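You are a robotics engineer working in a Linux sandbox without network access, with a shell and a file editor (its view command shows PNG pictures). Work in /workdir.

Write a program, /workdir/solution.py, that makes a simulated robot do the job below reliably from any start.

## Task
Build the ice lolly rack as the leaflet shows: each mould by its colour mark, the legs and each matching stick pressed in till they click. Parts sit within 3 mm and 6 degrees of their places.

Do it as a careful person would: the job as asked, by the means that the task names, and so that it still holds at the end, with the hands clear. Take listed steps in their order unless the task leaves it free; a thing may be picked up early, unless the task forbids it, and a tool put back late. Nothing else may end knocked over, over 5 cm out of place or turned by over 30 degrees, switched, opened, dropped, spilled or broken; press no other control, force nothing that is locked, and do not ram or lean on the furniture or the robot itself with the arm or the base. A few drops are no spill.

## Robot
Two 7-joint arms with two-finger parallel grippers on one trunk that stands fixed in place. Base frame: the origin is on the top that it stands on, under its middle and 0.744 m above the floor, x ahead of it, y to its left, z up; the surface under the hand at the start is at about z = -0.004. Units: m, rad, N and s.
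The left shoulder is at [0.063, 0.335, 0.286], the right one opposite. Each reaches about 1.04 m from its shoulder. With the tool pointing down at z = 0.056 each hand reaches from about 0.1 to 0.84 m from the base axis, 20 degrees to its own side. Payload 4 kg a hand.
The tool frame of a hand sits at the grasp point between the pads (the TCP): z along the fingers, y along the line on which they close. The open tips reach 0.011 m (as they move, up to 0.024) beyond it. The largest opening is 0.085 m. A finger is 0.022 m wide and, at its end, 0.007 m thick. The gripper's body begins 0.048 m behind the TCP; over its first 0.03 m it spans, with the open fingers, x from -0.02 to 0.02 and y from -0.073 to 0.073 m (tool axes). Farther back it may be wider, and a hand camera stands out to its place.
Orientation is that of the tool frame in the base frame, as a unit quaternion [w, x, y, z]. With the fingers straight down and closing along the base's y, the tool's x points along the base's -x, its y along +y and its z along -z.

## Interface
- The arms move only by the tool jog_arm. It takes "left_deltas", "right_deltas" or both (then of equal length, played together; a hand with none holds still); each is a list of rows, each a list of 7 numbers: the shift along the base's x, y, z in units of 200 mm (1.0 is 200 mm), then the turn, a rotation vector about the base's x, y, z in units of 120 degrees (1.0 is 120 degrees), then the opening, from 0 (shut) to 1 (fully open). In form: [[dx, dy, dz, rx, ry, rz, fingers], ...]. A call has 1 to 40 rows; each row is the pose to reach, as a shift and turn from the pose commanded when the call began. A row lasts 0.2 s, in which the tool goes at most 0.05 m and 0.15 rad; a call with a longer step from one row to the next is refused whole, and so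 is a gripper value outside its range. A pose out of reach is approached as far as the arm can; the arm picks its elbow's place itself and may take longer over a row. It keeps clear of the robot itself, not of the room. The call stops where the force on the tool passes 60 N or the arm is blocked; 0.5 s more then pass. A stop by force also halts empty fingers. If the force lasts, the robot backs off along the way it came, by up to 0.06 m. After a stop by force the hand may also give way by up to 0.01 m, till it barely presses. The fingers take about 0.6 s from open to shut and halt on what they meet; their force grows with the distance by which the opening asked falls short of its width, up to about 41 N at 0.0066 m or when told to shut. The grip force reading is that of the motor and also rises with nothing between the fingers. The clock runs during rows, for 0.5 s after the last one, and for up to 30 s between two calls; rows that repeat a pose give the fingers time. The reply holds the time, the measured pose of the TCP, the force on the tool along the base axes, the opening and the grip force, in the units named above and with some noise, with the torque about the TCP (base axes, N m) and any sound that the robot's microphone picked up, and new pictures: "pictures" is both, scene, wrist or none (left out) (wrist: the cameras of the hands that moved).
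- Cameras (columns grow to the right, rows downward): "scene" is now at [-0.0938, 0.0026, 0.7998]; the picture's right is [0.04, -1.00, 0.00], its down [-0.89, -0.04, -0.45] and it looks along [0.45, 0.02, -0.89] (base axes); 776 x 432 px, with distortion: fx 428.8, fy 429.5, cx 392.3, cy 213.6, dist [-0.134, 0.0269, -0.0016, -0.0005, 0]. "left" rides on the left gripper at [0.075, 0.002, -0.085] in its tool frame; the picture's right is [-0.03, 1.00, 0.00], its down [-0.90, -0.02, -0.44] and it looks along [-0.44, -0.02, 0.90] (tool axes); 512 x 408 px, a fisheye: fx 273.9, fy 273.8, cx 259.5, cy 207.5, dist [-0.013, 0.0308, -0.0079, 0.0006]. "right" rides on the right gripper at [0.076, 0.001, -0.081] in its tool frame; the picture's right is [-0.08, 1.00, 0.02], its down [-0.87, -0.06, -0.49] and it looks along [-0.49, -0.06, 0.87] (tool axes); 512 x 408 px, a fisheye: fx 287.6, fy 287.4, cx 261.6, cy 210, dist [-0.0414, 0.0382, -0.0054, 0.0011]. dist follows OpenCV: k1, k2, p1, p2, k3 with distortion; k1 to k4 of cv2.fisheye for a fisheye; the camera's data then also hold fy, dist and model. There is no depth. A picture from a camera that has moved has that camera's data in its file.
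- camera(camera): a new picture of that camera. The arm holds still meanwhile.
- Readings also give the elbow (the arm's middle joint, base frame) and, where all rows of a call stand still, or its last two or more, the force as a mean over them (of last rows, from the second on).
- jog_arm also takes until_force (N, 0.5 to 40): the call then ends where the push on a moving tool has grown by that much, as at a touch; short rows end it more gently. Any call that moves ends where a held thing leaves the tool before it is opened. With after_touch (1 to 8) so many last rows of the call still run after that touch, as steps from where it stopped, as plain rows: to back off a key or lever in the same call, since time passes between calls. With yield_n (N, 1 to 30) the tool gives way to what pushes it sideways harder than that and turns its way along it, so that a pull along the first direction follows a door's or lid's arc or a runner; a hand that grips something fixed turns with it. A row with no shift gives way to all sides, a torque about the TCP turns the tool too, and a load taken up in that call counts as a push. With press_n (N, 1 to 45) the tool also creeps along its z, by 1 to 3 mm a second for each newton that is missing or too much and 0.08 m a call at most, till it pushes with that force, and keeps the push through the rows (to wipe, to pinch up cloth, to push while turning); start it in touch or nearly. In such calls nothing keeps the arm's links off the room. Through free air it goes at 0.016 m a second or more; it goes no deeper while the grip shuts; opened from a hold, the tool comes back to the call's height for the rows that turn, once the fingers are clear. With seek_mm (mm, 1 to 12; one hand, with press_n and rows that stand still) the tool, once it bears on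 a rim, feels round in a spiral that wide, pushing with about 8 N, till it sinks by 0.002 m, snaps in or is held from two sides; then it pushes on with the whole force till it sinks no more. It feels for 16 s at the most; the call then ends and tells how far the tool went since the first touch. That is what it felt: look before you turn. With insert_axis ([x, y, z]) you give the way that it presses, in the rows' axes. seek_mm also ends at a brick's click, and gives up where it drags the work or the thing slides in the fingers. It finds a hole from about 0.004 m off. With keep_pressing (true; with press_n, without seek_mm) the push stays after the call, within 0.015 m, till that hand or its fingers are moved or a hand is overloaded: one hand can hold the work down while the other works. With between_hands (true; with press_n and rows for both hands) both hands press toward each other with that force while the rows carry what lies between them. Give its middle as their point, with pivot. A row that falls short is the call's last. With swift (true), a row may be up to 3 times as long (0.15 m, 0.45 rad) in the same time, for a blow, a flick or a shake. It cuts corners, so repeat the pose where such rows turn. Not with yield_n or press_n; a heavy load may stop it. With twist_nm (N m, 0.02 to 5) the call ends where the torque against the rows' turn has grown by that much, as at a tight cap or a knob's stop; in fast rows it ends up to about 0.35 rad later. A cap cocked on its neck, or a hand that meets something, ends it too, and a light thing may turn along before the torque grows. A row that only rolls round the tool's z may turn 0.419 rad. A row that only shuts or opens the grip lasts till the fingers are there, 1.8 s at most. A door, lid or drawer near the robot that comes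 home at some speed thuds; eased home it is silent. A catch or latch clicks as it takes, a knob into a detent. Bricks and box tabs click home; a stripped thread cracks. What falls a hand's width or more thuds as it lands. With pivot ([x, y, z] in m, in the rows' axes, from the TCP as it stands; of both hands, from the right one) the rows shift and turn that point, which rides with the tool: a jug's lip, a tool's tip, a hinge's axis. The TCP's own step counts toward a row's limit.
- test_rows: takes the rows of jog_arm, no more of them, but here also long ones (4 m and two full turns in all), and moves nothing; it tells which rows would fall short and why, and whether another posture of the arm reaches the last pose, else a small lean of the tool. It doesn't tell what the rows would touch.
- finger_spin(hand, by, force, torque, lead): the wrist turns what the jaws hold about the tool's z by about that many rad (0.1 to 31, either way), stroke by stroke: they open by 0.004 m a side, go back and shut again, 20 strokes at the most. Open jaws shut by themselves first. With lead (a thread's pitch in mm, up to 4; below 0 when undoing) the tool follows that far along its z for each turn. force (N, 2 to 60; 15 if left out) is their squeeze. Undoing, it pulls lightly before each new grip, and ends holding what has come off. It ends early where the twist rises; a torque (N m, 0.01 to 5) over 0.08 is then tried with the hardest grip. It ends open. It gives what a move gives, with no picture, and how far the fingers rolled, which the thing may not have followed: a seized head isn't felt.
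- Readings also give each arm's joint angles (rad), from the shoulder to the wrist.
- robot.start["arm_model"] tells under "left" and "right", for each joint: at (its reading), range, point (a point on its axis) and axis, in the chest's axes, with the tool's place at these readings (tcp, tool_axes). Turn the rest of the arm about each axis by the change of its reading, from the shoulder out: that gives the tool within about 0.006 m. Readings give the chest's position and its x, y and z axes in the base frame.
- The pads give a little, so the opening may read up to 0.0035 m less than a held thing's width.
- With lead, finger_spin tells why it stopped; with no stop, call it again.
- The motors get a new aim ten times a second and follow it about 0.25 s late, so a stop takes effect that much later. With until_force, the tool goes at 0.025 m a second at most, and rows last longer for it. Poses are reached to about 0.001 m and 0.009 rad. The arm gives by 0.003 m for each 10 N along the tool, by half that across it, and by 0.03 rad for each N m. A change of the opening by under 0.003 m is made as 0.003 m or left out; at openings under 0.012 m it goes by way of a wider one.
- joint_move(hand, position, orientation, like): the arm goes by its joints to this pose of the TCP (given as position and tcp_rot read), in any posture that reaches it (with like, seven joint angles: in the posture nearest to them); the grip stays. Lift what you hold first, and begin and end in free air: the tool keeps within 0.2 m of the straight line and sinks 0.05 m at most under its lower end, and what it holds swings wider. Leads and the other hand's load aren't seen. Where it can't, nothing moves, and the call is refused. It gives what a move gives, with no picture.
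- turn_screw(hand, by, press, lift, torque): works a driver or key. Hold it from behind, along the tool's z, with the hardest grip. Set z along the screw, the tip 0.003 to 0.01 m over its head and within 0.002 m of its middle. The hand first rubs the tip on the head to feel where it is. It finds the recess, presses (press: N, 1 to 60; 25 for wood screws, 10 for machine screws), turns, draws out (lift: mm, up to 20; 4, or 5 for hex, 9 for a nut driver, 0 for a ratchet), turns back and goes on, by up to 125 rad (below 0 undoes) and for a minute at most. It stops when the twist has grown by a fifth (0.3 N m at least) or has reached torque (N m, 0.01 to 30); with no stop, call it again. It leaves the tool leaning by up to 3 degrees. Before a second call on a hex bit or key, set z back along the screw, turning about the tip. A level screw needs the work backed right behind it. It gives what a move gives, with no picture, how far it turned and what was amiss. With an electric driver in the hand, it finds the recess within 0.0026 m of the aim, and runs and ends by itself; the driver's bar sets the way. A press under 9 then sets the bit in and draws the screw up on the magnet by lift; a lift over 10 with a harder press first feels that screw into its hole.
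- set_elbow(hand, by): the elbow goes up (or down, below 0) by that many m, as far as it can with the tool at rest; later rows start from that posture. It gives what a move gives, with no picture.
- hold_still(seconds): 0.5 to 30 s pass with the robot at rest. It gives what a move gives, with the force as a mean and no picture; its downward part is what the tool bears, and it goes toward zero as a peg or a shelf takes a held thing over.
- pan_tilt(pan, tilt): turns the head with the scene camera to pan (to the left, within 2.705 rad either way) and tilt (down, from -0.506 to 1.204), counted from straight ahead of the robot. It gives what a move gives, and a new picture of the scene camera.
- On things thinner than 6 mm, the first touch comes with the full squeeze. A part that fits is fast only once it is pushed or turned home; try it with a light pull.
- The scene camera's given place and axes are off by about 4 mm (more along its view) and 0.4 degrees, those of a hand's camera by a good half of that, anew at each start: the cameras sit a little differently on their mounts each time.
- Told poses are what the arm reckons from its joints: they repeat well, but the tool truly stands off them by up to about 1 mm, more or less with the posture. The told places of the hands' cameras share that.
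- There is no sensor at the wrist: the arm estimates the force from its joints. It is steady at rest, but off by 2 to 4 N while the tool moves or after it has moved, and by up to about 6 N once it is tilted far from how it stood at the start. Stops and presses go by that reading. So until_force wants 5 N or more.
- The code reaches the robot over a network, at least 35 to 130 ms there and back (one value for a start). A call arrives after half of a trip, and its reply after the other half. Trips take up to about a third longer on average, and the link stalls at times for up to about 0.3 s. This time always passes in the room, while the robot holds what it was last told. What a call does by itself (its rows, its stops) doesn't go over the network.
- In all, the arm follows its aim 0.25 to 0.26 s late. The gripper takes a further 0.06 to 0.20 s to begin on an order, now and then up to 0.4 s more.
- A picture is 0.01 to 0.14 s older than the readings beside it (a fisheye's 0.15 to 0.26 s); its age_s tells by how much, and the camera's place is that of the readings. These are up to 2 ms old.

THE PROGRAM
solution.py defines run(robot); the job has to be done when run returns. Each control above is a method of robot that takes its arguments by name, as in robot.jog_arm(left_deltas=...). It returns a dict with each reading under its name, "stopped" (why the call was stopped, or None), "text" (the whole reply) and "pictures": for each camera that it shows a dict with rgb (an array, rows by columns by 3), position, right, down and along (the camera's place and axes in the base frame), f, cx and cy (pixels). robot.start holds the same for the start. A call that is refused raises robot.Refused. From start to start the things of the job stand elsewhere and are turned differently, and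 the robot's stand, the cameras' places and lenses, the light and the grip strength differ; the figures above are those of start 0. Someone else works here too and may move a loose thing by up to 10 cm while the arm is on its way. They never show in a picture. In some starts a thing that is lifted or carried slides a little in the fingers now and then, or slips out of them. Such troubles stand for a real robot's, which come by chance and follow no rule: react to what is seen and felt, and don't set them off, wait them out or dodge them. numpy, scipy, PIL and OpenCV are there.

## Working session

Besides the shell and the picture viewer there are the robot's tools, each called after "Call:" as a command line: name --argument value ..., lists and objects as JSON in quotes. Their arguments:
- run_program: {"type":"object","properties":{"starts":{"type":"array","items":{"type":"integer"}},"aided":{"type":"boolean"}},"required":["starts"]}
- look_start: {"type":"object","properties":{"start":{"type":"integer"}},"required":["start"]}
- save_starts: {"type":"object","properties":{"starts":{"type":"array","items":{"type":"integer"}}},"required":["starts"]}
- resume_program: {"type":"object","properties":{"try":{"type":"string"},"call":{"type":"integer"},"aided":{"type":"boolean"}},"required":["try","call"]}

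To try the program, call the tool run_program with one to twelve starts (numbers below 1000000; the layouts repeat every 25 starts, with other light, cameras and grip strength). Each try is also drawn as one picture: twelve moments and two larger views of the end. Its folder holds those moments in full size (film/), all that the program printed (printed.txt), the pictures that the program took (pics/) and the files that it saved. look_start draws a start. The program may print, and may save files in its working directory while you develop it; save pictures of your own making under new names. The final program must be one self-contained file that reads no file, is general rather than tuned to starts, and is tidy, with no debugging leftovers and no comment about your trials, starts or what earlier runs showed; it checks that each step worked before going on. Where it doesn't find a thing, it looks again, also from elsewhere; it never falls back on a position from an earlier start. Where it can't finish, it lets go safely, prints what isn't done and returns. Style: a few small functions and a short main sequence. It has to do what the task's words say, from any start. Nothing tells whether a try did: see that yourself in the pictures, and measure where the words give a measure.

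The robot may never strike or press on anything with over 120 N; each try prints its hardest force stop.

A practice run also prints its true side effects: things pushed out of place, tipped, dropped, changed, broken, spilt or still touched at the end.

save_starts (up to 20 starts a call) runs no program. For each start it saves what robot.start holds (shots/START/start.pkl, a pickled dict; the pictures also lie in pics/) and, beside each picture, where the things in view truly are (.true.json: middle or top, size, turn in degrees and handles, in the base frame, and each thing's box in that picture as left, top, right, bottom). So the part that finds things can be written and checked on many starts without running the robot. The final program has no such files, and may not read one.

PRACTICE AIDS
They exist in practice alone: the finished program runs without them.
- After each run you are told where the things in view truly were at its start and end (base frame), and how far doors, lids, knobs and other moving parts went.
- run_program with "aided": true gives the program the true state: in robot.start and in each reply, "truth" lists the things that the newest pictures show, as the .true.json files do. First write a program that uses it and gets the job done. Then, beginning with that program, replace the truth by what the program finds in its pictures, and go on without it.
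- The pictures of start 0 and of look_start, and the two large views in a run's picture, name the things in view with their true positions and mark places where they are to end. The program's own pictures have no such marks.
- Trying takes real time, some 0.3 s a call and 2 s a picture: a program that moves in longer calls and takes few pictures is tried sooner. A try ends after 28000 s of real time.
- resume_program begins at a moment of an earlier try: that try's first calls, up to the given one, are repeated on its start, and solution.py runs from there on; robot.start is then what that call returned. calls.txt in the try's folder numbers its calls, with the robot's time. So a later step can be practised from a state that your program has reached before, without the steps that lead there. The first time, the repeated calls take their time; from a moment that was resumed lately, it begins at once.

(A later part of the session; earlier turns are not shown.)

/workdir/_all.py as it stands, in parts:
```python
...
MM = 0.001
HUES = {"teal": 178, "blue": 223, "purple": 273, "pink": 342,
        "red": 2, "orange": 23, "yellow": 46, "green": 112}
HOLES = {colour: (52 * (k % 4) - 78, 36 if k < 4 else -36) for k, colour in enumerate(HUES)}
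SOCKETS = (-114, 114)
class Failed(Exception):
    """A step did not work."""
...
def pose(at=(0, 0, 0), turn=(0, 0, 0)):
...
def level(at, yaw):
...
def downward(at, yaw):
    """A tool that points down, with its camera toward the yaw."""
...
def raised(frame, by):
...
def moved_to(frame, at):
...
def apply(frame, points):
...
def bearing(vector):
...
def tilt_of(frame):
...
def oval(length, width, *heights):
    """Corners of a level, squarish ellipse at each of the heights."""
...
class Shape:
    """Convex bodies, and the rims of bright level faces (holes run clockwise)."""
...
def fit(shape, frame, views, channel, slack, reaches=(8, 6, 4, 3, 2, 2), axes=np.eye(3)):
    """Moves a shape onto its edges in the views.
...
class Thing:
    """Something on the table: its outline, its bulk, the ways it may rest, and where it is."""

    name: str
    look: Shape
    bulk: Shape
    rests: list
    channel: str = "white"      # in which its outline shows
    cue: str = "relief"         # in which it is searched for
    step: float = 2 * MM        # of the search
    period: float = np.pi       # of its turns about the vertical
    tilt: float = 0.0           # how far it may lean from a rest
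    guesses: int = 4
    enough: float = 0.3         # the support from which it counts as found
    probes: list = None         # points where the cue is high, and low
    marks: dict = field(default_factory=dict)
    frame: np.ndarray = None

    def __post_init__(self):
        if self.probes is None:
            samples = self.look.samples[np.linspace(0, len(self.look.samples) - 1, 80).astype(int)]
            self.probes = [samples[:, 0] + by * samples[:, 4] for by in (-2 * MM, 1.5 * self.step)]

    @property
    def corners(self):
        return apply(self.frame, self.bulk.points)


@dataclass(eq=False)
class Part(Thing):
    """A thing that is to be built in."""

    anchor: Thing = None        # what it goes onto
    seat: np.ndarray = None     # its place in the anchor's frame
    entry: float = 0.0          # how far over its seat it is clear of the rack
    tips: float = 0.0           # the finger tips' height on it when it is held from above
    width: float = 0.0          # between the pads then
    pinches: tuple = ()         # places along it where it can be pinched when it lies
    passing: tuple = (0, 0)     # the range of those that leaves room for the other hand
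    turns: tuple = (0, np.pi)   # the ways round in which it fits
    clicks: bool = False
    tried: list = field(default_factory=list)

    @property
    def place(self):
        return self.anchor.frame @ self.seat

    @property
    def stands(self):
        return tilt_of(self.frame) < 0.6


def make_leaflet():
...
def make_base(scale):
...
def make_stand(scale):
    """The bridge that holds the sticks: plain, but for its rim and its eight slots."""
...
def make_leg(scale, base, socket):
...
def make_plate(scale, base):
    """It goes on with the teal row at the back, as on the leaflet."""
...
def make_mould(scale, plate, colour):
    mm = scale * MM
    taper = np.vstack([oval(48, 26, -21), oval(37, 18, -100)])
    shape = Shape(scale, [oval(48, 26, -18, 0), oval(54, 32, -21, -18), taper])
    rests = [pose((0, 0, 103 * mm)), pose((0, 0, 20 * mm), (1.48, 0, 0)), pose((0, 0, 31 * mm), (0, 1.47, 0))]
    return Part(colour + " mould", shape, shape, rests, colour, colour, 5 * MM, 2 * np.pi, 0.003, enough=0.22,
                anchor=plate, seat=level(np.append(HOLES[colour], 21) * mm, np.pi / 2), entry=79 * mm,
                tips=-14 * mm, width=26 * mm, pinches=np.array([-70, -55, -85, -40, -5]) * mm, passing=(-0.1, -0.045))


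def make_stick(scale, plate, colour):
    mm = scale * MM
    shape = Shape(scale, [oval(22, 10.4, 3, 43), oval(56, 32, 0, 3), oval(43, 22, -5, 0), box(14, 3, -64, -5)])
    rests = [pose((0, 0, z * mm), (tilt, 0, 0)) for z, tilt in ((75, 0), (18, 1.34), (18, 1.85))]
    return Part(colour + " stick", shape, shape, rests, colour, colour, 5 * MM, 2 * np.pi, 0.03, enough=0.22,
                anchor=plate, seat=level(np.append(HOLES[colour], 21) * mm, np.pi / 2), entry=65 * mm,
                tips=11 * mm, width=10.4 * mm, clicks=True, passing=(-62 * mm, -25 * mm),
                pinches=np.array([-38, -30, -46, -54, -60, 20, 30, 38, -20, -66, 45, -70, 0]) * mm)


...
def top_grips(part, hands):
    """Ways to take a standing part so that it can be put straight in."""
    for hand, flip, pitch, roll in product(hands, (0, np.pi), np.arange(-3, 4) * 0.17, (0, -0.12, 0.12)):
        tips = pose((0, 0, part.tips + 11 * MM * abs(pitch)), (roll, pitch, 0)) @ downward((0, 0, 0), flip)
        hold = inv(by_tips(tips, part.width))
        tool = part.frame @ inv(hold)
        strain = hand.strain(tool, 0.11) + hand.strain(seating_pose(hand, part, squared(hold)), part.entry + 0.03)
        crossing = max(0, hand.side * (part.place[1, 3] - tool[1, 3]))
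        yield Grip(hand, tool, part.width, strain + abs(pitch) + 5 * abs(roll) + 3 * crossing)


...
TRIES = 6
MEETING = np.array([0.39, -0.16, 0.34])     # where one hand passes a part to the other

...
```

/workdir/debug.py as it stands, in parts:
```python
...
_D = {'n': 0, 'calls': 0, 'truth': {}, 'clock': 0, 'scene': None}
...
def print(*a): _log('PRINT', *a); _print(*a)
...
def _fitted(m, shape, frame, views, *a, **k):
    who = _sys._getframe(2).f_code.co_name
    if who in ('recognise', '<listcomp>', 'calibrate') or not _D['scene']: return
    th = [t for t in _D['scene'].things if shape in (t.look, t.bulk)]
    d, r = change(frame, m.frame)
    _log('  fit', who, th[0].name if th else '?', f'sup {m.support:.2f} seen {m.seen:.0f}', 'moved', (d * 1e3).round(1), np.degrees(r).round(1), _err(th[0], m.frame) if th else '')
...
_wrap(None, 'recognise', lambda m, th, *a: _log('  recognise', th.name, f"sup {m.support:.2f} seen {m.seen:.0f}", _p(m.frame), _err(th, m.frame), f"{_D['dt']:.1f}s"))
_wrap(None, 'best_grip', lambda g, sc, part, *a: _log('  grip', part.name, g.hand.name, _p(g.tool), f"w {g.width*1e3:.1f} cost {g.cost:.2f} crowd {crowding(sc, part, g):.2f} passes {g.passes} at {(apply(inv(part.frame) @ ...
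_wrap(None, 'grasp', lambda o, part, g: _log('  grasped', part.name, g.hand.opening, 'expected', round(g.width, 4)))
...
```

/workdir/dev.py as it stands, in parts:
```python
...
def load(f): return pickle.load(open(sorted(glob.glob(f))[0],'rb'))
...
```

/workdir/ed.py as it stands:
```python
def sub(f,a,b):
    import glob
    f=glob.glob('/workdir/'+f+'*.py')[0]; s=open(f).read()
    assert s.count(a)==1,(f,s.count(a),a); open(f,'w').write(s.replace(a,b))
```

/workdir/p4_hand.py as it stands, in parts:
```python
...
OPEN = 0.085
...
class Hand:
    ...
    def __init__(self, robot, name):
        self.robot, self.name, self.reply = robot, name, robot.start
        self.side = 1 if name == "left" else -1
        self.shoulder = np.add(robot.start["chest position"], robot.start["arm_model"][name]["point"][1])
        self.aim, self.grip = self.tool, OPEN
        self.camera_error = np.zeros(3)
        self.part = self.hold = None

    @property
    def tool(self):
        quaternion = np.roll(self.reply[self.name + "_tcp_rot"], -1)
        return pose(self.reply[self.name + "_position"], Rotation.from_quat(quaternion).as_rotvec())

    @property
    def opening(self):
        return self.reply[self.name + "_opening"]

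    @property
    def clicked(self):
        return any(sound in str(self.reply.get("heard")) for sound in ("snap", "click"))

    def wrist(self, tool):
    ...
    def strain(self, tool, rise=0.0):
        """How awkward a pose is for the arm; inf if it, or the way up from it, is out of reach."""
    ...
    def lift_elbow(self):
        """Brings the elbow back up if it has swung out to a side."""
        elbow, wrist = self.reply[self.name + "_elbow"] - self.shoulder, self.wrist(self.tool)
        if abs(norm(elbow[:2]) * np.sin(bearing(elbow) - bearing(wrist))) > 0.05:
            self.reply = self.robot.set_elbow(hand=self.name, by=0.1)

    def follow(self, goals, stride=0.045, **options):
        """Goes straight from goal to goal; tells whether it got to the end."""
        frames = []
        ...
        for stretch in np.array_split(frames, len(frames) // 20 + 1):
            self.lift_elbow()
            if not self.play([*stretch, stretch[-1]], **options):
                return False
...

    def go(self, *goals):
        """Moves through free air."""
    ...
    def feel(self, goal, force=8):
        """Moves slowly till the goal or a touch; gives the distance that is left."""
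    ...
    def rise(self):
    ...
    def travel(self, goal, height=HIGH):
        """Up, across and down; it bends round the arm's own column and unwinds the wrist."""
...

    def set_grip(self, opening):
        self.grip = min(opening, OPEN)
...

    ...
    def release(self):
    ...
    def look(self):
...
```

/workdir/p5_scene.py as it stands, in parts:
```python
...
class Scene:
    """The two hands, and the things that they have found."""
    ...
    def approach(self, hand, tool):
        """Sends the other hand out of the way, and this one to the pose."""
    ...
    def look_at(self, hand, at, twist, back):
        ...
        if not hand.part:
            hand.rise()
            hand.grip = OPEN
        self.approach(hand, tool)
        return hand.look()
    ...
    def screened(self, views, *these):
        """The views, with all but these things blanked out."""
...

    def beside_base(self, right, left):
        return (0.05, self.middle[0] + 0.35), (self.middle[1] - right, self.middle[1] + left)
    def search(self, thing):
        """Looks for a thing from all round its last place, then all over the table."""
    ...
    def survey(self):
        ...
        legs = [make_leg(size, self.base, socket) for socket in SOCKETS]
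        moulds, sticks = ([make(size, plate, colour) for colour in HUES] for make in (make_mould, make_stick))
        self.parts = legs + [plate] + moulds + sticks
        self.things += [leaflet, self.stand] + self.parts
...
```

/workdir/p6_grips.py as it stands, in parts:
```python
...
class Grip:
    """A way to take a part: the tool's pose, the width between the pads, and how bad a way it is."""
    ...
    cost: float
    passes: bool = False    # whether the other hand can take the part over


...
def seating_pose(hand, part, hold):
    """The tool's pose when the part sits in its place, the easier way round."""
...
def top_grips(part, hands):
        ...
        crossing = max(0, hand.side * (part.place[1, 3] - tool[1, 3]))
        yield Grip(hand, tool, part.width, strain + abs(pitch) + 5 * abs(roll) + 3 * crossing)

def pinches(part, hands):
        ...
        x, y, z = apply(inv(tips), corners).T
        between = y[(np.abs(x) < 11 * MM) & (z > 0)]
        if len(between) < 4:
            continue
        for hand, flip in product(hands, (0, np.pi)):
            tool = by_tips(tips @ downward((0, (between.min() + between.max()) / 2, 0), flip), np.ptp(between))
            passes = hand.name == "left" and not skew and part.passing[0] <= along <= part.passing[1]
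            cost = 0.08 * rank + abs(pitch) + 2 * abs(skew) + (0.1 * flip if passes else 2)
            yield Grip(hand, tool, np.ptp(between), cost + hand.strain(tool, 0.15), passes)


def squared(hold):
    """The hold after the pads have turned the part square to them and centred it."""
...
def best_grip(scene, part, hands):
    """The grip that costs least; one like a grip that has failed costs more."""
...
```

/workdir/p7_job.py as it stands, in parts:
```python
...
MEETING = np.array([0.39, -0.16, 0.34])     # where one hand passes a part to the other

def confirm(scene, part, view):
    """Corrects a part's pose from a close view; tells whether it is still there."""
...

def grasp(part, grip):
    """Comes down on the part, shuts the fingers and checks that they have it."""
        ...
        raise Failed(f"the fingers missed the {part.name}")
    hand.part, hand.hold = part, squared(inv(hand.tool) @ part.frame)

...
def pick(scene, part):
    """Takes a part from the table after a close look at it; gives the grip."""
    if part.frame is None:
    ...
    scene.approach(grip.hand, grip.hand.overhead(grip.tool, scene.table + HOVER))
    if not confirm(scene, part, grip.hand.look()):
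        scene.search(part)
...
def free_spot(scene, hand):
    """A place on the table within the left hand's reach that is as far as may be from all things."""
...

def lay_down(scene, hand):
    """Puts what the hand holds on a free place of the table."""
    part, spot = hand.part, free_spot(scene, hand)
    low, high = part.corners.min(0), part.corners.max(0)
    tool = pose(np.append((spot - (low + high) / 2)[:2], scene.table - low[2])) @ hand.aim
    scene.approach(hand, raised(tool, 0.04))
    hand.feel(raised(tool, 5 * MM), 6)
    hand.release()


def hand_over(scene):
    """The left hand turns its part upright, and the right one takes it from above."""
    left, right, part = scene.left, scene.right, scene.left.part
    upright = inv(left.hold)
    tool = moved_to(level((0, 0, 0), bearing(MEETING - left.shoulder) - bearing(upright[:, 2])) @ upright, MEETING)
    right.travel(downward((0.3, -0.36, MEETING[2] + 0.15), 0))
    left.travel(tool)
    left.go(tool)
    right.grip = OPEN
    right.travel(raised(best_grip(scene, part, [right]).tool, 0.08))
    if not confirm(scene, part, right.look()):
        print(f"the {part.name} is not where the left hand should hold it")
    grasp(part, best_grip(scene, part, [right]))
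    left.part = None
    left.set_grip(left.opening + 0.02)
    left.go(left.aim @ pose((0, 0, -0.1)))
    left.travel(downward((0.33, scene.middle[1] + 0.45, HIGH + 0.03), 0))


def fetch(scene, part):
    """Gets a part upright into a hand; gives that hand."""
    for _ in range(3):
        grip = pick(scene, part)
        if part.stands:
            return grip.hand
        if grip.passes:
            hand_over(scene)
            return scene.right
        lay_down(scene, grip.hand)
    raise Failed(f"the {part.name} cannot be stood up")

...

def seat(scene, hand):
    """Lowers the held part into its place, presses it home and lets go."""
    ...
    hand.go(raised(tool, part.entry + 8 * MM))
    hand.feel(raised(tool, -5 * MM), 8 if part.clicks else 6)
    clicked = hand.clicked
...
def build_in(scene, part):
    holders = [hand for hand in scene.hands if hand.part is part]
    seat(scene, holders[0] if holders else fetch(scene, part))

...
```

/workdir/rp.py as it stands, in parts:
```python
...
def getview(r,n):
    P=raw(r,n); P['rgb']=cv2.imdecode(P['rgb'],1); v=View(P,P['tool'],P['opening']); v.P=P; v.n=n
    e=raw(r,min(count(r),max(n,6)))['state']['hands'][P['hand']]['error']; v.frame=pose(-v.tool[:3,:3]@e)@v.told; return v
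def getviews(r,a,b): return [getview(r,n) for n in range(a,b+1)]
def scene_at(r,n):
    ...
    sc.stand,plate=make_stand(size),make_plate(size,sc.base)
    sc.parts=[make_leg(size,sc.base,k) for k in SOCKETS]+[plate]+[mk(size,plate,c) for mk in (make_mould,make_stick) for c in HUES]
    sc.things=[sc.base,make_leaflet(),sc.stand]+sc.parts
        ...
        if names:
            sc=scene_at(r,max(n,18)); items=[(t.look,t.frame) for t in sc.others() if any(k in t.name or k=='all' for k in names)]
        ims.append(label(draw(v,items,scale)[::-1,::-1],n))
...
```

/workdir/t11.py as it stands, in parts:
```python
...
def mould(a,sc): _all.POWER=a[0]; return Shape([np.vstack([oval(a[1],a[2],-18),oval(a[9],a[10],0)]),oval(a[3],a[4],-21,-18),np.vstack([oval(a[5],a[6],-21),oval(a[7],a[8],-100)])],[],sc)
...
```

```bash
cd /workdir && sed -i 's/\.grip\b/.jaws/g; s/set_grip/set_jaws/g' p4_hand.py p5_scene.py p7_job.py debug.py && python - <<'E'
from ed import sub
sub('p3_','''    marks: dict = field''','''    mouth: Shape = None         # a dark opening, by which it is told from close above
    anchor: "Thing" = None      # what it is built onto
    marks: dict = field''')
sub('p3_','''    anchor: Thing = None        # what it goes onto
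''','')
sub('p3_','''    @property
    def stands(self):
        return tilt_of(self.frame) < 0.6


''','\n')
sub('p3_','''        return apply(self.frame, self.bulk.points)
''','''        return apply(self.frame, self.bulk.points)

    @property
    def stands(self):
        return tilt_of(self.frame) < 0.6
''')
sub('p3_','''        return self.anchor.frame @ self.seat


''','''        return self.anchor.frame @ self.seat


''')
sub('p3_','''0.003, enough=0.22,
                anchor=plate,''','''0.003, enough=0.22,
                mouth=Shape(scale, rims=[oval(43.7, 21.3, 0)]),
                anchor=plate,''')
sub('p3_',"def make_stick(scale, plate, colour):\n    mm = scale * MM","def make_stick(scale, mould):\n    mm, colour = scale * MM, mould.channel")
sub('p3_',"anchor=plate, seat=level(np.append(HOLES[colour], 21) * mm, np.pi / 2), entry=65 * mm,","anchor=mould, seat=pose(), entry=65 * mm,")
sub('p5_','''        moulds, sticks = ([make(size, plate, colour) for colour in HUES] for make in (make_mould, make_stick))
''','''        moulds = [make_mould(size, plate, colour) for colour in HUES]
        sticks = [make_stick(size, mould) for mould in moulds]
''')
sub('rp',"+[mk(size,plate,c) for mk in (make_mould,make_stick) for c in HUES]","+[make_mould(size,plate,c) for c in HUES]; sc.parts+=[make_stick(size,m) for m in sc.parts[3:]]")
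sub('p5_','''    def beside_base(''','''    def check(self, thing, view, slack, axes=np.eye(3)):
        """Corrects a thing's pose from a close view; tells whether it is seen there."""
        shape, channel, enough = thing.look, thing.channel, thing.enough
        if thing.mouth and thing.stands:
            shape, channel, enough = thing.mouth, "dark", 0.45
        match = fit(shape, thing.frame, self.screened([view], thing), channel, (*slack, 0), (10, 8, 6, 4, 3, 2, 2), axes)
        if match.support >= enough:
            self.shift(thing, match.frame @ inv(thing.frame))
        return match.support >= enough

    def shift(self, thing, by):
        """Moves a thing's pose, with all that is built onto it."""
        thing.frame = by @ thing.frame
        for part in self.rack:
            if part.anchor is thing:
                self.shift(part, by)

    def beside_base(''')
sub('p4_',"        self.part = self.hold = None","        self.part = self.hold = self.purpose = None")
sub('p4_',"            self.lift_elbow()\n","            if not options:\n                self.lift_elbow()\n")
sub('p4_',"bearing(wrist))) > 0.05:","bearing(wrist))) > 0.06:")
sub('p6_','''    passes: bool = False    # whether the other hand can take the part over
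''','''    purpose: str            # what can be done with the part then: "seat", "pass" or "carry"
''')
sub('p6_',"3 * crossing)",'3 * crossing, "seat")')
sub('p6_','''            passes = hand.name == "left" and not skew and part.passing[0] <= along <= part.passing[1]
            cost = 0.08 * rank + abs(pitch) + 2 * abs(skew) + (0.1 * flip if passes else 2)
            yield Grip(hand, tool, np.ptp(between), cost + hand.strain(tool, 0.15), passes)
''','''            passes = hand.name == "left" and not (skew or flip) and part.passing[0] <= along <= part.passing[1]
            cost = hand.strain(tool, 0.15) + 0.08 * rank + abs(pitch) + 2 * abs(skew) + (0 if passes else 2)
            yield Grip(hand, tool, np.ptp(held), cost, "pass" if passes else "carry")
''')
s=open('p6_grips.py').read().replace('between = y','held = y').replace('len(between)','len(held)').replace('between.m','held.m').replace('ptp(between)','ptp(held)'); open('p6_grips.py','w').write(s)
s=open('p7_job.py').read()
a=s.index('def confirm'); b=s.index('def grasp')
s=s[:a]+'''def inspect(scene, hand, part):
    """Takes a close look at a part that is to be taken; tells whether it is still there."""
    return scene.check(part, hand.look(), (0.005, 0.005, 0.001, part.tilt / 3, part.tilt / 3, 0.15))


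'''+s[b:]
a=s.index('def lay_down'); b=s.index('def seat(')
s=s[:a]+'''def lay_down(scene, hand):
    """Puts what the hand holds on a free place of the table, turned to suit the left hand."""
    part, spot = hand.part, free_spot(scene, hand)
    low, high = part.corners.min(0), part.corners.max(0)
    outward = bearing(spot - scene.left.shoulder) - bearing(part.frame[:, 2])
    centred = pose(-np.append((low + high)[:2] / 2, low[2])) @ hand.aim
    tool = min((level(spot, outward + turn) @ centred for turn in (0, -1.5, 1.5)), key=hand.strain)
    scene.approach(hand, raised(tool, 0.04))
    hand.feel(raised(tool, 3 * MM))
    hand.release()
    scene.search(part)


def hand_over(scene):
    """The left hand turns its part upright, and the right one takes it from above."""
    left, right, part = scene.left, scene.right, scene.left.part
    outward, upright = bearing(MEETING - left.shoulder), inv(left.hold)
    right.jaws = OPEN
    if not part.stands:
        right.travel(downward((0.3, -0.36, MEETING[2] + 0.15), 0))
        left.travel(downward(MEETING - (0, 0, 0.04), outward))
        left.go(moved_to(level((0, 0, 0), outward - bearing(upright[:, 2])) @ upright, MEETING))
    right.travel(raised(best_grip(scene, part, [right]).tool, 0.08))
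    inspect(scene, right, part)
    grasp(part, best_grip(scene, part, [right]))
    left.part = None
    left.set_jaws(left.opening + 0.02)
    left.go(left.aim @ pose((0, 0, -0.08)))
    left.go(downward(apply(level(MEETING, outward), (-0.2, 0, 0)), outward))


def fetch(scene, part):
    """Gets a part into a hand so that it can be seated; gives that hand."""
    for _ in range(7):
        hand = next((hand for hand in scene.hands if hand.part is part), None)
        if hand is None:
            pick(scene, part)
        elif hand.purpose == "seat":
            return hand
        elif hand.purpose == "pass":
            hand_over(scene)
        else:
            lay_down(scene, hand)
    raise Failed(f"the {part.name} cannot be stood up")


def line_up(scene, hand):
    """Holds the part over its place, looks at both, and gives the tool's pose that seats it."""
    part = hand.part
    scene.approach(hand, raised(seating_pose(hand, part, hand.hold), part.entry + 0.03))
    view = hand.look()
    scene.check(part, view, (0.002, 0, 0.001, 0, 0.01, 0), hand.tool[:3, :3])
    hand.hold = inv(hand.tool) @ part.frame
    scene.check(part.anchor, view, (0.003, 0.003, 0, 0, 0, 0.03))
    return seating_pose(hand, part, hand.hold)


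'''+s[b:]
s=s.replace("confirm(scene, part, grip.hand.look())","inspect(scene, grip.hand, part)").replace("close look at it; gives the grip.","close look at it.").replace("    hand.rise()\n    return grip\n","    hand.rise()\n")
s=s.replace("hand.part, hand.hold = part, squared(inv(hand.tool) @ part.frame)","hand.part, hand.hold, hand.purpose = part, squared(inv(hand.tool) @ part.frame), grip.purpose")
s=s.replace(", 8 if part.clicks else 6)",")")
s=s.replace('''    holders = [hand for hand in scene.hands if hand.part is part]
    seat(scene, holders[0] if holders else fetch(scene, part))''','''    seat(scene, fetch(scene, part))''')
open('p7_job.py','w').write(s)
sub('debug',"passes {g.passes}","{g.purpose}")
sub('debug',"(t.look, t.bulk)","(t.look, t.bulk, t.mouth)")
sub('debug',"    th = [t for","    if who == 'check': who = _sys._getframe(3).f_code.co_name\n    th = [t for")
E
cat > res.py <<'E'
# ======== resume wrapper: state from the view taken at the resumed call
import glob as _glob, json as _json
def _survey(sc):
    spec = _json.load(open('/workdir/res.json'))
    st = _pk.load(open(f"/workdir/runs/{spec['run']}/v{spec['view']:03d}.pkl", 'rb'))['state']
    sc.table, sc.middle = st['table'], st['middle']; size = _D['size'] = st['size']
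    sc.base = make_base(size); sc.base.frame = st['things'][0][1]
    sc.stand, plate = make_stand(size), make_plate(size, sc.base)
    sc.parts = [make_leg(size, sc.base, k) for k in SOCKETS] + [plate] + [make_mould(size, plate, c) for c in HUES]
    sc.parts += [make_stick(size, m) for m in sc.parts[3:]]
    sc.things = [sc.base, make_leaflet(), sc.stand] + sc.parts
    for t, (name, F, inr) in zip(sc.things, st['things']):
        t.frame = F
        if inr: sc.rack.append(t)
    for h in sc.hands:
        H = st['hands'][h.name]; h.camera_error, h.hold, h.jaws, h.purpose = H['error'], H['hold'], H['grip'], H.get('purpose', 'seat')
        h.part = None if H['part'] is None else sc.things[H['part']]
    sc.parts = [p for p in sc.parts if p not in sc.rack]
Scene.survey = _survey
E
sed -i "s/grip=h.jaws,/grip=h.jaws, purpose=h.purpose,/" debug.py
cat > res.sh <<'E'
cd /workdir; echo "{\"run\":\"$1\",\"view\":$2}" > res.json; sh build.sh debug res; python -c "
import pickle;print('call',pickle.load(open('runs/$1/v%03d.pkl'%$2,'rb'))['call'])"
E
sh res.sh 014_start101 42; tail -3 runs/014_start101/calls.txt | cut -c1-150
```

```text
call 272
292 589.3 s jog_arm
293 590.2 s set_elbow
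294 591.2 s jog_arm
```

Call:
resume_program --try "014_start101" --call 272 --aided true

```text
start 101: the program ran to its end; ended at 617 s after 35 calls; force stops 0; side effects: lo blue stick is still touched; picture: runs/015_start101/film.png
truly, at the start (base frame, m): rack plate middle [0.174, -0.115, 0.021], turned -103.0 degrees; red mould middle [0.384, -0.215, 0.05], turned -97.0 degrees; orange mould middle [0.456, -0.103, 0.05], turned -90.0 degrees; yellow mould middle [0.444, -0.347, 0.045], turned -114.0 degrees; green mould middle [0.456, -0.159, 0.05], turned 103.0 degrees; teal mould middle [0.354, -0.345, 0.045], turned -129.0 degrees; blue mould middle [0.383, -0.103, 0.05], turned 89.0 degrees; purple mould middle [0.456, -0.215, 0.05], turned -90.0 degrees; pink mould middle [0.383, -0.159, 0.05], turned 90.0 degrees; rack leg middle [0.256, 0.489, 0.049], turned 88.0 degrees; rack leg middle [0.257, 0.416, 0.049], turned -176.0 degrees; red stick middle [0.432, 0.339, 0.059], turned 92.0 degrees; orange stick middle [0.363, 0.399, 0.059], turned -88.0 degrees; yellow stick middle [0.403, 0.584, 0.016], turned -175.0 degrees; green stick middle [0.366, 0.455, 0.059], turned 106.0 degrees; teal stick middle [0.435, 0.395, 0.059], turned -90.0 degrees
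truly, at the end (base frame, m): rack plate middle [0.355, 0.112, 0.099], turned -58.0 degrees; red mould middle [0.288, 0.155, 0.062], turned -58.0 degrees; orange mould middle [0.314, 0.114, 0.062], turned -58.0 degrees; yellow mould middle [0.339, 0.073, 0.062], turned -58.0 degrees; green mould middle [0.365, 0.033, 0.062], turned 121.0 degrees; teal mould middle [0.345, 0.191, 0.062], turned -58.0 degrees; blue mould middle [0.371, 0.151, 0.062], turned 121.0 degrees; purple mould middle [0.395, 0.109, 0.062], turned -58.0 degrees; pink mould middle [0.422, 0.069, 0.062], turned 122.0 degrees; rack leg middle [0.297, 0.202, 0.05], turned 122.0 degrees; rack leg middle [0.411, 0.021, 0.05], turned 122.0 degrees; red stick middle [0.432, 0.339, 0.059], turned 92.0 degrees; orange stick middle [0.363, 0.399, 0.059], turned -88.0 degrees; yellow stick middle [0.403, 0.584, 0.016], turned -175.0 degrees; green stick middle [0.366, 0.455, 0.059], turned 106.0 degrees; teal stick middle [0.346, 0.192, 0.099], turned -58.0 degrees
the left arm did not get where it should; trying again
the left arm did not get where it should; trying again
the left arm did not get where it should; trying again
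the left arm did not get where it should; trying again
the left arm did not get where it should; trying again
stopped, as the left arm did not get where it should; not built in: blue stick, purple stick, pink stick, red stick, orange stick, yellow stick, green stick
```

```bash
cd /workdir && d=$(ls -d runs/* | tail -1); echo $d; head -50 $d/log.txt | cut -c1-400
```

```text
runs/015_start101
[0 0] BUILD_IN blue stick
[0 0]   grip blue stick left (296.7,569.0,37.7 yaw 40.0 tilt 180.0) w 13.0 cost 0.01 crowd 0.01 pass at [  0.  -9. -33.] 0.1s
[2 559]   view 1 left (296.7,569.0,214.3 yaw 40.1 tilt 179.8)
[2 559]   fit inspect blue stick sup 0.66 seen 135 moved [ 0.2  1.2 -0.1] [-0.1  0.1 -0.4] 
[2 559]   grip blue stick left (296.7,570.4,37.6 yaw 39.7 tilt 180.0) w 13.0 cost 0.01 crowd 0.00 pass at [  0.  -9. -33.] 0.1s
[6 567]    left {'until_force': 8} pos [0.297, 0.57, 0.0377] F [1.9, -0.4, 2.2] open 0.0222 heard None None
[7 568]   grasped blue stick 0.0129 expected 0.013
[8 570]    left {'until_force': 10} pos [0.2971, 0.5703, 0.0479] F [1.6, -2.1, 0.2] open 0.0129 heard None None
[9 571]    set_elbow left [0.2548, 0.443, 0.641] -> [0.2271, 0.4691, 0.646] [0.  0.2 0. ] None
[11 575] HAND_OVER
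[15 585]    set_elbow left [0.2719, 0.132, 0.5909] -> [0.2609, 0.127, 0.5952] [0.2 0.2 0. ] None
[16 590]   grip blue stick right (397.8,-171.3,413.8 yaw 34.4 tilt 179.7) w 9.7 cost 0.06 crowd 0.87 seat at [ 0. -0. 11.] 0.1s
[18 594]   view 2 right (397.8,-171.1,493.9 yaw 34.4 tilt 179.4)
[18 594]   fit inspect blue stick sup 0.78 seen 55 moved [ 0.1 -0.6  0.7] [-0.1  0.1  0.8] 
[18 594]   grip blue stick right (398.0,-171.8,414.5 yaw 35.2 tilt 179.9) w 9.7 cost 0.06 crowd 0.86 seat at [ 0. -0. 11.] 0.0s
[21 600]    right {'until_force': 8} pos [0.3983, -0.1721, 0.4142] F [0.0, -1.2, 1.7] open 0.0199 heard None None
[22 601]   grasped blue stick 0.0097 expected 0.0097
[24 605]    set_elbow left [0.121, 0.001, 0.5409] -> [0.192, 0.0441, 0.5649] [ 0.6 -0.1 -0.1] None
[25 607]    SHORT left want (346.7,-96.0,318.1 yaw 124.6 tilt 74.2) got (362.9,-119.9,325.9 yaw 123.6 tilt 74.1) [1.461, 1.03, 0.663, 2.531, -0.262, -2.051, -0.646] ['left hand out of reach, approached as far as the arm can: row 2 (row 2: joint 4, 6 at its end (1 is at the shoulder); short by 0.03 m and 0.0 rad)', "left joints allow a turn about the tool's z of: [3.665, -2.443]"]
[25 607] PRINT the left arm did not get where it should; trying again
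[25 607] BUILD_IN blue stick
[25 607] SEAT right
[26 608]    set_elbow left [0.1058, -0.03, 0.4988] -> [0.1058, -0.03, 0.4988] [0.1 0.1 0.1] None
[27 609]    SHORT left want (345.7,231.6,328.0 yaw -14.5 tilt 129.6) got (363.0,-119.8,326.0 yaw 123.6 tilt 74.1) [1.461, 1.03, 0.665, 2.531, -0.262, -2.051, -0.646] ['left hand out of reach, approached as far as the arm can: row 2 (row 2: joint 4, 6 at its end (1 is at the shoulder); short by 0.032 m and 0.105 rad)', "left joints allow a turn about the tool's z of: [3.665, -2.443]"]
[27 609] PRINT the left arm did not get where it should; trying again
[27 609] BUILD_IN blue stick
[27 609] SEAT right
[28 610]    set_elbow left [0.1058, -0.03, 0.4988] -> [0.1058, -0.03, 0.4988] [0. 0. 0.] None
[29 611]    SHORT left want (345.7,231.7,328.1 yaw -14.5 tilt 129.6) got (364.6,-119.4,326.0 yaw 123.5 tilt 74.1) [1.445, 1.025, 0.648, 2.529, -0.253, -2.056, -0.63] ['left hand out of reach, approached as far as the arm can: row 2 (row 2: joint 4, 6 at its end (1 is at the shoulder); short by 0.032 m and 0.105 rad)', "left joints allow a turn about the tool's z of: [3.665, -2.443]"]
[29 611] PRINT the left arm did not get where it should; trying again
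[29 611] BUILD_IN blue stick
[29 611] SEAT right
[30 612]    set_elbow left [0.1119, -0.028, 0.5009] -> [0.1119, -0.028, 0.5009] [-0.2 -0.1 -0.3] None
[31 613]    SHORT left want (346.5,231.9,328.1 yaw -14.3 tilt 129.6) got (364.5,-119.3,325.7 yaw 123.0 tilt 74.5) [1.443, 1.016, 0.646, 2.532, -0.243, -2.049, -0.623] ['left hand out of reach, approached as far as the arm can: row 2 (row 2: joint 4, 6 at its end (1 is at the shoulder); short by 0.032 m and 0.105 rad)', "left joints allow a turn about the tool's z of: [3.665, -2.443]"]
[31 613] PRINT the left arm did not get where it should; trying again
[31 613] BUILD_IN blue stick
[31 613] SEAT right
[32 614]    set_elbow left [0.1121, -0.0259, 0.5043] -> [0.1121, -0.0259, 0.5043] [ 0.1 -0.1 -0.2] None
[33 615]    SHORT left want (346.4,231.9,328.0 yaw -14.4 tilt 129.7) got (365.6,-119.2,325.3 yaw 123.0 tilt 74.5) [1.426, 1.007, 0.625, 2.531, -0.232, -2.053, -0.602] ['left hand out of reach, approached as far as the arm can: row 2 (row 2: joint 4, 6 at its end (1 is at the shoulder); short by 0.032 m and 0.087 rad)', "left joints allow a turn about the tool's z of: [3.665, -2.443]"]
[33 615] PRINT the left arm did not get where it should; trying again
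[33 615] BUILD_IN blue stick
[33 615] SEAT right
[34 616]    set_elbow left [0.1179, -0.023, 0.5069] -> [0.1178, -0.023, 0.508] [0.  0.1 0.1] None
[35 616]    SHORT left want (347.0,232.0,327.8 yaw -14.4 tilt 129.7) got (366.1,-119.0,324.8 yaw 122.6 tilt 74.5) [1.417, 1.005, 0.616, 2.529, -0.229, -2.056, -0.593] ['left hand out of reach, approached as far as the arm can: row 2 (row 2: joint 4, 6 at its end (1 is at the shoulder); short by 0.032 m and 0.087 rad)', "left joints allow a turn about the tool's z of: [3.665, -2.443]"]
[35 616] PRINT stopped, as the left arm did not get where it should; not built in: blue stick, purple stick, pink stick, red stick, orange stick, yellow stick, green stick
[35 616] END
```

```bash
cd /workdir && python - <<'E'
from ed import sub
sub('p7_',"[0.39, -0.16, 0.34]","[0.44, -0.19, 0.37]")
sub('p7_','''        right.travel(downward((0.3, -0.36, MEETING[2] + 0.15), 0))
        left.travel(downward(MEETING - (0, 0, 0.04), outward))
''','''        right.travel(downward(right.shoulder + (0.25, 0, 0.2), 0))
        left.travel(downward(MEETING, outward) @ pose((-0.12, 0, 0.05)))
''')
sub('p7_',"[right]).tool, 0.08))","[right]).tool, 0.07))")
sub('p7_','''    left.go(left.aim @ pose((0, 0, -0.08)))
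    left.go(downward(apply(level(MEETING, outward), (-0.2, 0, 0)), outward))
''','''    left.go(downward(MEETING, outward) @ pose((-0.25, 0, 0.03)))
''')
sub('p6_',"hand.strain(tool, 0.11)","hand.strain(tool, 0.09)")
sub('p6_','''            passes = hand.name == "left" and not (skew or flip) and part.passing[0] <= along <= part.passing[1]
            cost = hand.strain(tool, 0.15) + 0.08 * rank + abs(pitch) + 2 * abs(skew) + (0 if passes else 2)
''','''            dip = -tool[:3, 2] @ part.frame[:3, 2]
            passes = (hand.name == "left" and not (skew or flip) and -0.36 < dip < 0.26
                      and part.passing[0] <= along <= part.passing[1])
            cost = hand.strain(tool, 0.15) + 0.08 * rank + abs(pitch) + 2 * abs(skew) + (3 * max(dip, 0) if passes else 2)
''')
E
sh res.sh 014_start101 42
```

```text
call 272
```

Call:
resume_program --try "014_start101" --call 272 --aided true

```text
start 101: the program ran to its end; ended at 771 s after 106 calls; force stops 0; side effects: lo purple stick is still touched; picture: runs/016_start101/film.png
truly, at the start (base frame, m): rack plate middle [0.174, -0.115, 0.021], turned -103.0 degrees; red mould middle [0.384, -0.215, 0.05], turned -97.0 degrees; orange mould middle [0.456, -0.103, 0.05], turned -90.0 degrees; yellow mould middle [0.444, -0.347, 0.045], turned -114.0 degrees; green mould middle [0.456, -0.159, 0.05], turned 103.0 degrees; teal mould middle [0.354, -0.345, 0.045], turned -129.0 degrees; blue mould middle [0.383, -0.103, 0.05], turned 89.0 degrees; purple mould middle [0.456, -0.215, 0.05], turned -90.0 degrees; pink mould middle [0.383, -0.159, 0.05], turned 90.0 degrees; rack leg middle [0.256, 0.489, 0.049], turned 88.0 degrees; rack leg middle [0.257, 0.416,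 0.049], turned -176.0 degrees; red stick middle [0.432, 0.339, 0.059], turned 92.0 degrees; orange stick middle [0.363, 0.399, 0.059], turned -88.0 degrees; yellow stick middle [0.403, 0.584, 0.016], turned -175.0 degrees; green stick middle [0.366, 0.455, 0.059], turned 106.0 degrees; teal stick middle [0.435, 0.395, 0.059], turned -90.0 degrees
truly, at the end (base frame, m): rack plate middle [0.353, 0.111, 0.099], turned -58.0 degrees; red mould middle [0.286, 0.155, 0.062], turned -58.0 degrees; orange mould middle [0.312, 0.114, 0.062], turned -58.0 degrees; yellow mould middle [0.338, 0.073, 0.062], turned -58.0 degrees; green mould middle [0.364, 0.032, 0.062], turned 121.0 degrees; teal mould middle [0.342, 0.19, 0.062], turned -58.0 degrees; blue mould middle [0.368, 0.149, 0.062], turned 122.0 degrees; purple mould middle [0.392, 0.108, 0.193], turned -57.0 degrees; pink mould middle [0.42, 0.068, 0.062], turned 122.0 degrees; rack leg middle [0.297, 0.202, 0.05], turned 122.0 degrees; rack leg middle [0.41, 0.021, 0.05], turned 122.0 degrees; red stick middle [0.432, 0.339, 0.059], turned 92.0 degrees; orange stick middle [0.363, 0.399, 0.059], turned -88.0 degrees; yellow stick middle [0.403, 0.584, 0.016], turned -175.0 degrees; green stick middle [0.366, 0.455, 0.059], turned 106.0 degrees; teal stick middle [0.343, 0.19, 0.099], turned -57.0 degrees
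the purple stick slipped out of the fingers; trying again
the right arm did not get where it should; trying again
the purple stick did not go home; trying again
stopped, as the right arm did not get where it should; not built in: purple stick, pink stick, red stick, orange stick, yellow stick, green stick
```

```bash
cd /workdir && d=$(ls -d runs/* | tail -1); echo $d; grep -v "view\|set_elbow\|None None" $d/log.txt | tail -n +8 | head -48 | cut -c1-190
```

```text
runs/016_start101
[18 592]   fit inspect blue stick sup 0.72 seen 57 moved [ 1.5 -1.9  0.5] [-0.   0.1 -0.5] 
[18 592]   grip blue stick right (449.4,-203.1,445.2 yaw 35.8 tilt 179.7) w 9.7 cost 0.07 crowd 0.83 seat at [-0. -0. 11.] 0.0s
[22 600]   grasped blue stick 0.0101 expected 0.0097
[25 607] SEAT right
[28 616]   fit line_up blue stick sup 0.42 seen 26 moved [-0.9 -0.6  0. ] [ 0. -0.  0.] 
[28 616]   fit line_up blue mould sup 0.76 seen 31 moved [ 0.6 -1.5  0. ] [ 0.   0.  -0.3] err [-0.6 -1.4  0.7] dyaw 1.0 truetilt 0 age 0
[30 620]    right {'until_force': 8} pos [0.3722, 0.1505, 0.1794] F [1.1, -2.7, -0.3] open 0.0097 heard None TOUCH
[31 622]    right {'press_n': 40} pos [0.3715, 0.1513, 0.1445] F [-5.8, -11.6, 34.8] open 0.0097 heard snap None
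[33 625]    SHORT right want (371.5,151.2,204.5 yaw 32.0 tilt 179.8) got (372.0,150.7,184.7 yaw 32.0 tilt 179.8) [0.96, 0.726, -0.066, 1.194, 0.047, 1.227, -0.466] ["right joints allow a tur
[35 628] BUILD_IN purple stick
[35 628]   grip purple stick left (536.6,449.8,22.5 yaw -50.4 tilt 180.0) w 20.4 cost 2.67 crowd 0.00 carry at [-0. -4. 37.] 0.3s
[38 636]   fit inspect purple stick sup 0.72 seen 135 moved [ 1.2 -0.6  0.4] [0.  0.  0.5] 
[38 636]   grip purple stick left (538.0,449.3,22.8 yaw -50.0 tilt 180.0) w 20.4 cost 2.67 crowd 0.00 carry at [-0. -4. 37.] 0.3s
[44 646]   grasped purple stick 0.0218 expected 0.0204
[46 650]    left {} pos [0.5463, 0.4489, 0.0932] F [3.6, -1.4, 0.5] open 0.0 heard None the held thing left the tool
[46 650] PRINT the purple stick slipped out of the fingers; trying again
[47 652] BUILD_IN purple stick
[47 652]   grip purple stick left (503.4,500.2,110.5 yaw -50.1 tilt 180.0) w 13.0 cost 0.12 crowd 0.00 pass at [  0.  -9. -32.] 0.1s
[49 655]   fit inspect purple stick sup 0.08 seen 137 moved [-2.5 -2.1  0. ] [-0.   0.  -6.4] 
[59 674]   recognise purple stick sup 0.60 seen 131 (524.4,450.1,13.3 yaw 58.9 tilt 108.0)  0.2s
[59 674]   grip purple stick left (506.2,460.9,35.9 yaw -30.8 tilt 167.4) w 13.0 cost 0.38 crowd 0.26 pass at [ -0.  -9. -25.] 0.1s
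[66 691]   grasped purple stick 0.0129 expected 0.013
[69 696] HAND_OVER
[73 709]   grip purple stick right (449.0,-201.2,431.1 yaw 36.2 tilt 179.8) w 9.7 cost 0.07 crowd 0.83 seat at [ 0. -0. 11.] 0.1s
[75 712]   fit inspect purple stick sup 0.66 seen 57 moved [-0.4  0.2  0.4] [-0.2 -0.1 -1.9] 
[75 712]   grip purple stick right (448.6,-200.9,431.6 yaw 34.3 tilt 179.5) w 9.7 cost 0.06 crowd 0.84 seat at [ 0.  0. 11.] 0.0s
[79 720]   grasped purple stick 0.0101 expected 0.0097
[82 726] SEAT right
[85 734]   fit line_up purple stick sup 0.38 seen 27 moved [-0.8 -0.5  0.1] [ 0. -0.  0.] 
[85 734]   fit line_up purple mould sup 0.74 seen 29 moved [-0.9 -1.8  0. ] [ 0.   0.  -0.2] err [-0.3 -0.4  0.7] dyaw 0.2 truetilt 0 age 0
[87 738]    right {'until_force': 8} pos [0.3965, 0.1093, 0.1719] F [1.0, -1.5, 1.4] open 0.0097 heard None TOUCH
[88 741]    right {'press_n': 40} pos [0.3967, 0.1106, 0.1439] F [-5.2, -10.4, 39.1] open 0.0097 heard snap None
[90 744]    SHORT right want (396.7,110.6,203.9 yaw 32.0 tilt 179.7) got (395.4,109.6,180.8 yaw 32.0 tilt 179.8) [0.963, 0.677, 0.086, 1.297, -0.058, 1.173, -0.316] ["right joints allow a tu
[90 744] PRINT the right arm did not get where it should; trying again
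[91 746] BUILD_IN purple stick
[91 746]   grip purple stick right (395.7,110.0,144.1 yaw 32.0 tilt 179.6) w 9.7 cost 0.08 crowd 0.00 seat at [ 0.  0. 11.] 0.0s
[93 748]   fit inspect purple stick sup 0.50 seen 42 moved [0.9 0.3 0.2] [-0.  -0.1 -0.5] 
[93 748]   grip purple stick right (396.6,110.3,144.3 yaw 31.5 tilt 179.6) w 9.7 cost 0.08 crowd 0.00 seat at [ 0.  0. 11.] 0.0s
[98 756]   grasped purple stick 0.0097 expected 0.0097
[100 759] SEAT right
[102 761]   fit line_up purple stick sup 0.36 seen 29 moved [ 0.2  0.1 -0.8] [-0.1  0.1  0. ] 
[102 761]   fit line_up purple mould sup 0.55 seen 23 moved [-4.9 -1.4  0. ] [0.  0.  0.2] err [ -4.2  -0.7 -89.3] dyaw 0.4 truetilt 0 age 0
[104 766]    right {'until_force': 8} pos [0.3933, 0.1085, 0.1448] F [2.3, -2.1, 1.0] open 0.0097 heard None TOUCH
[105 769] PRINT the purple stick did not go home; trying again
[106 770]    SHORT right want (393.7,108.9,300.0 yaw 32.4 tilt 178.8) got (392.8,108.4,275.1 yaw 32.4 tilt 179.1) [0.958, 0.592, 0.068, 1.14, -0.033, 1.396, -0.33] ["right joints allow a tur
[106 770] PRINT stopped, as the right arm did not get where it should; not built in: purple stick, pink stick, red stick, orange stick, yellow stick, green stick
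[106 770] END
```

```bash
cd /workdir && sed -i "s/e=raw(r,min(count(r),max(n,6)))/e=raw(r,min(count(r),max(n,6)))/; s/sc=scene_at(r,max(n,18)); items/sc=scene_at(r,n if len(v.P['state']['things'])>5 and v.P['state']['things'][2][1] is not None else 18); sc.screened([v],*[t for t in sc.others() if any(k in t.name or k=='all' for k in names)]); items/" rp.py && grep view runs/016_start101/log.txt | head -12 && python rp.py 016_start101 1.25 3 2 3 4 5 10 11 "blue stick" "purple stick" stand
```

```text
[2 559]   view 1 left (296.7,569.0,214.3 yaw 40.1 tilt 179.8)
[18 592]   view 2 right (447.8,-200.9,514.2 yaw 36.4 tilt 179.6)
[28 616]   view 3 right (369.9,151.2,234.5 yaw 32.4 tilt 179.5)
[38 636]   view 4 left (536.4,449.7,214.8 yaw -50.4 tilt 179.6)
[49 655]   view 5 left (503.5,500.6,214.6 yaw -50.1 tilt 179.9)
[52 660]   view 6 left (521.8,414.5,214.8 yaw -92.9 tilt 179.8)
[55 666]   view 7 left (534.6,496.1,214.5 yaw 21.2 tilt 179.7)
[59 674]   view 8 left (480.9,516.3,214.6 yaw 136.1 tilt 179.7)
[75 712]   view 9 right (449.0,-201.2,500.7 yaw 36.1 tilt 179.6)
[85 734]   view 10 right (395.9,110.7,234.2 yaw 32.5 tilt 179.8)
[93 748]   view 11 right (395.9,109.6,214.6 yaw 32.0 tilt 179.6)
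[102 761]   view 12 right (394.8,108.6,234.4 yaw 32.0 tilt 179.9)
```

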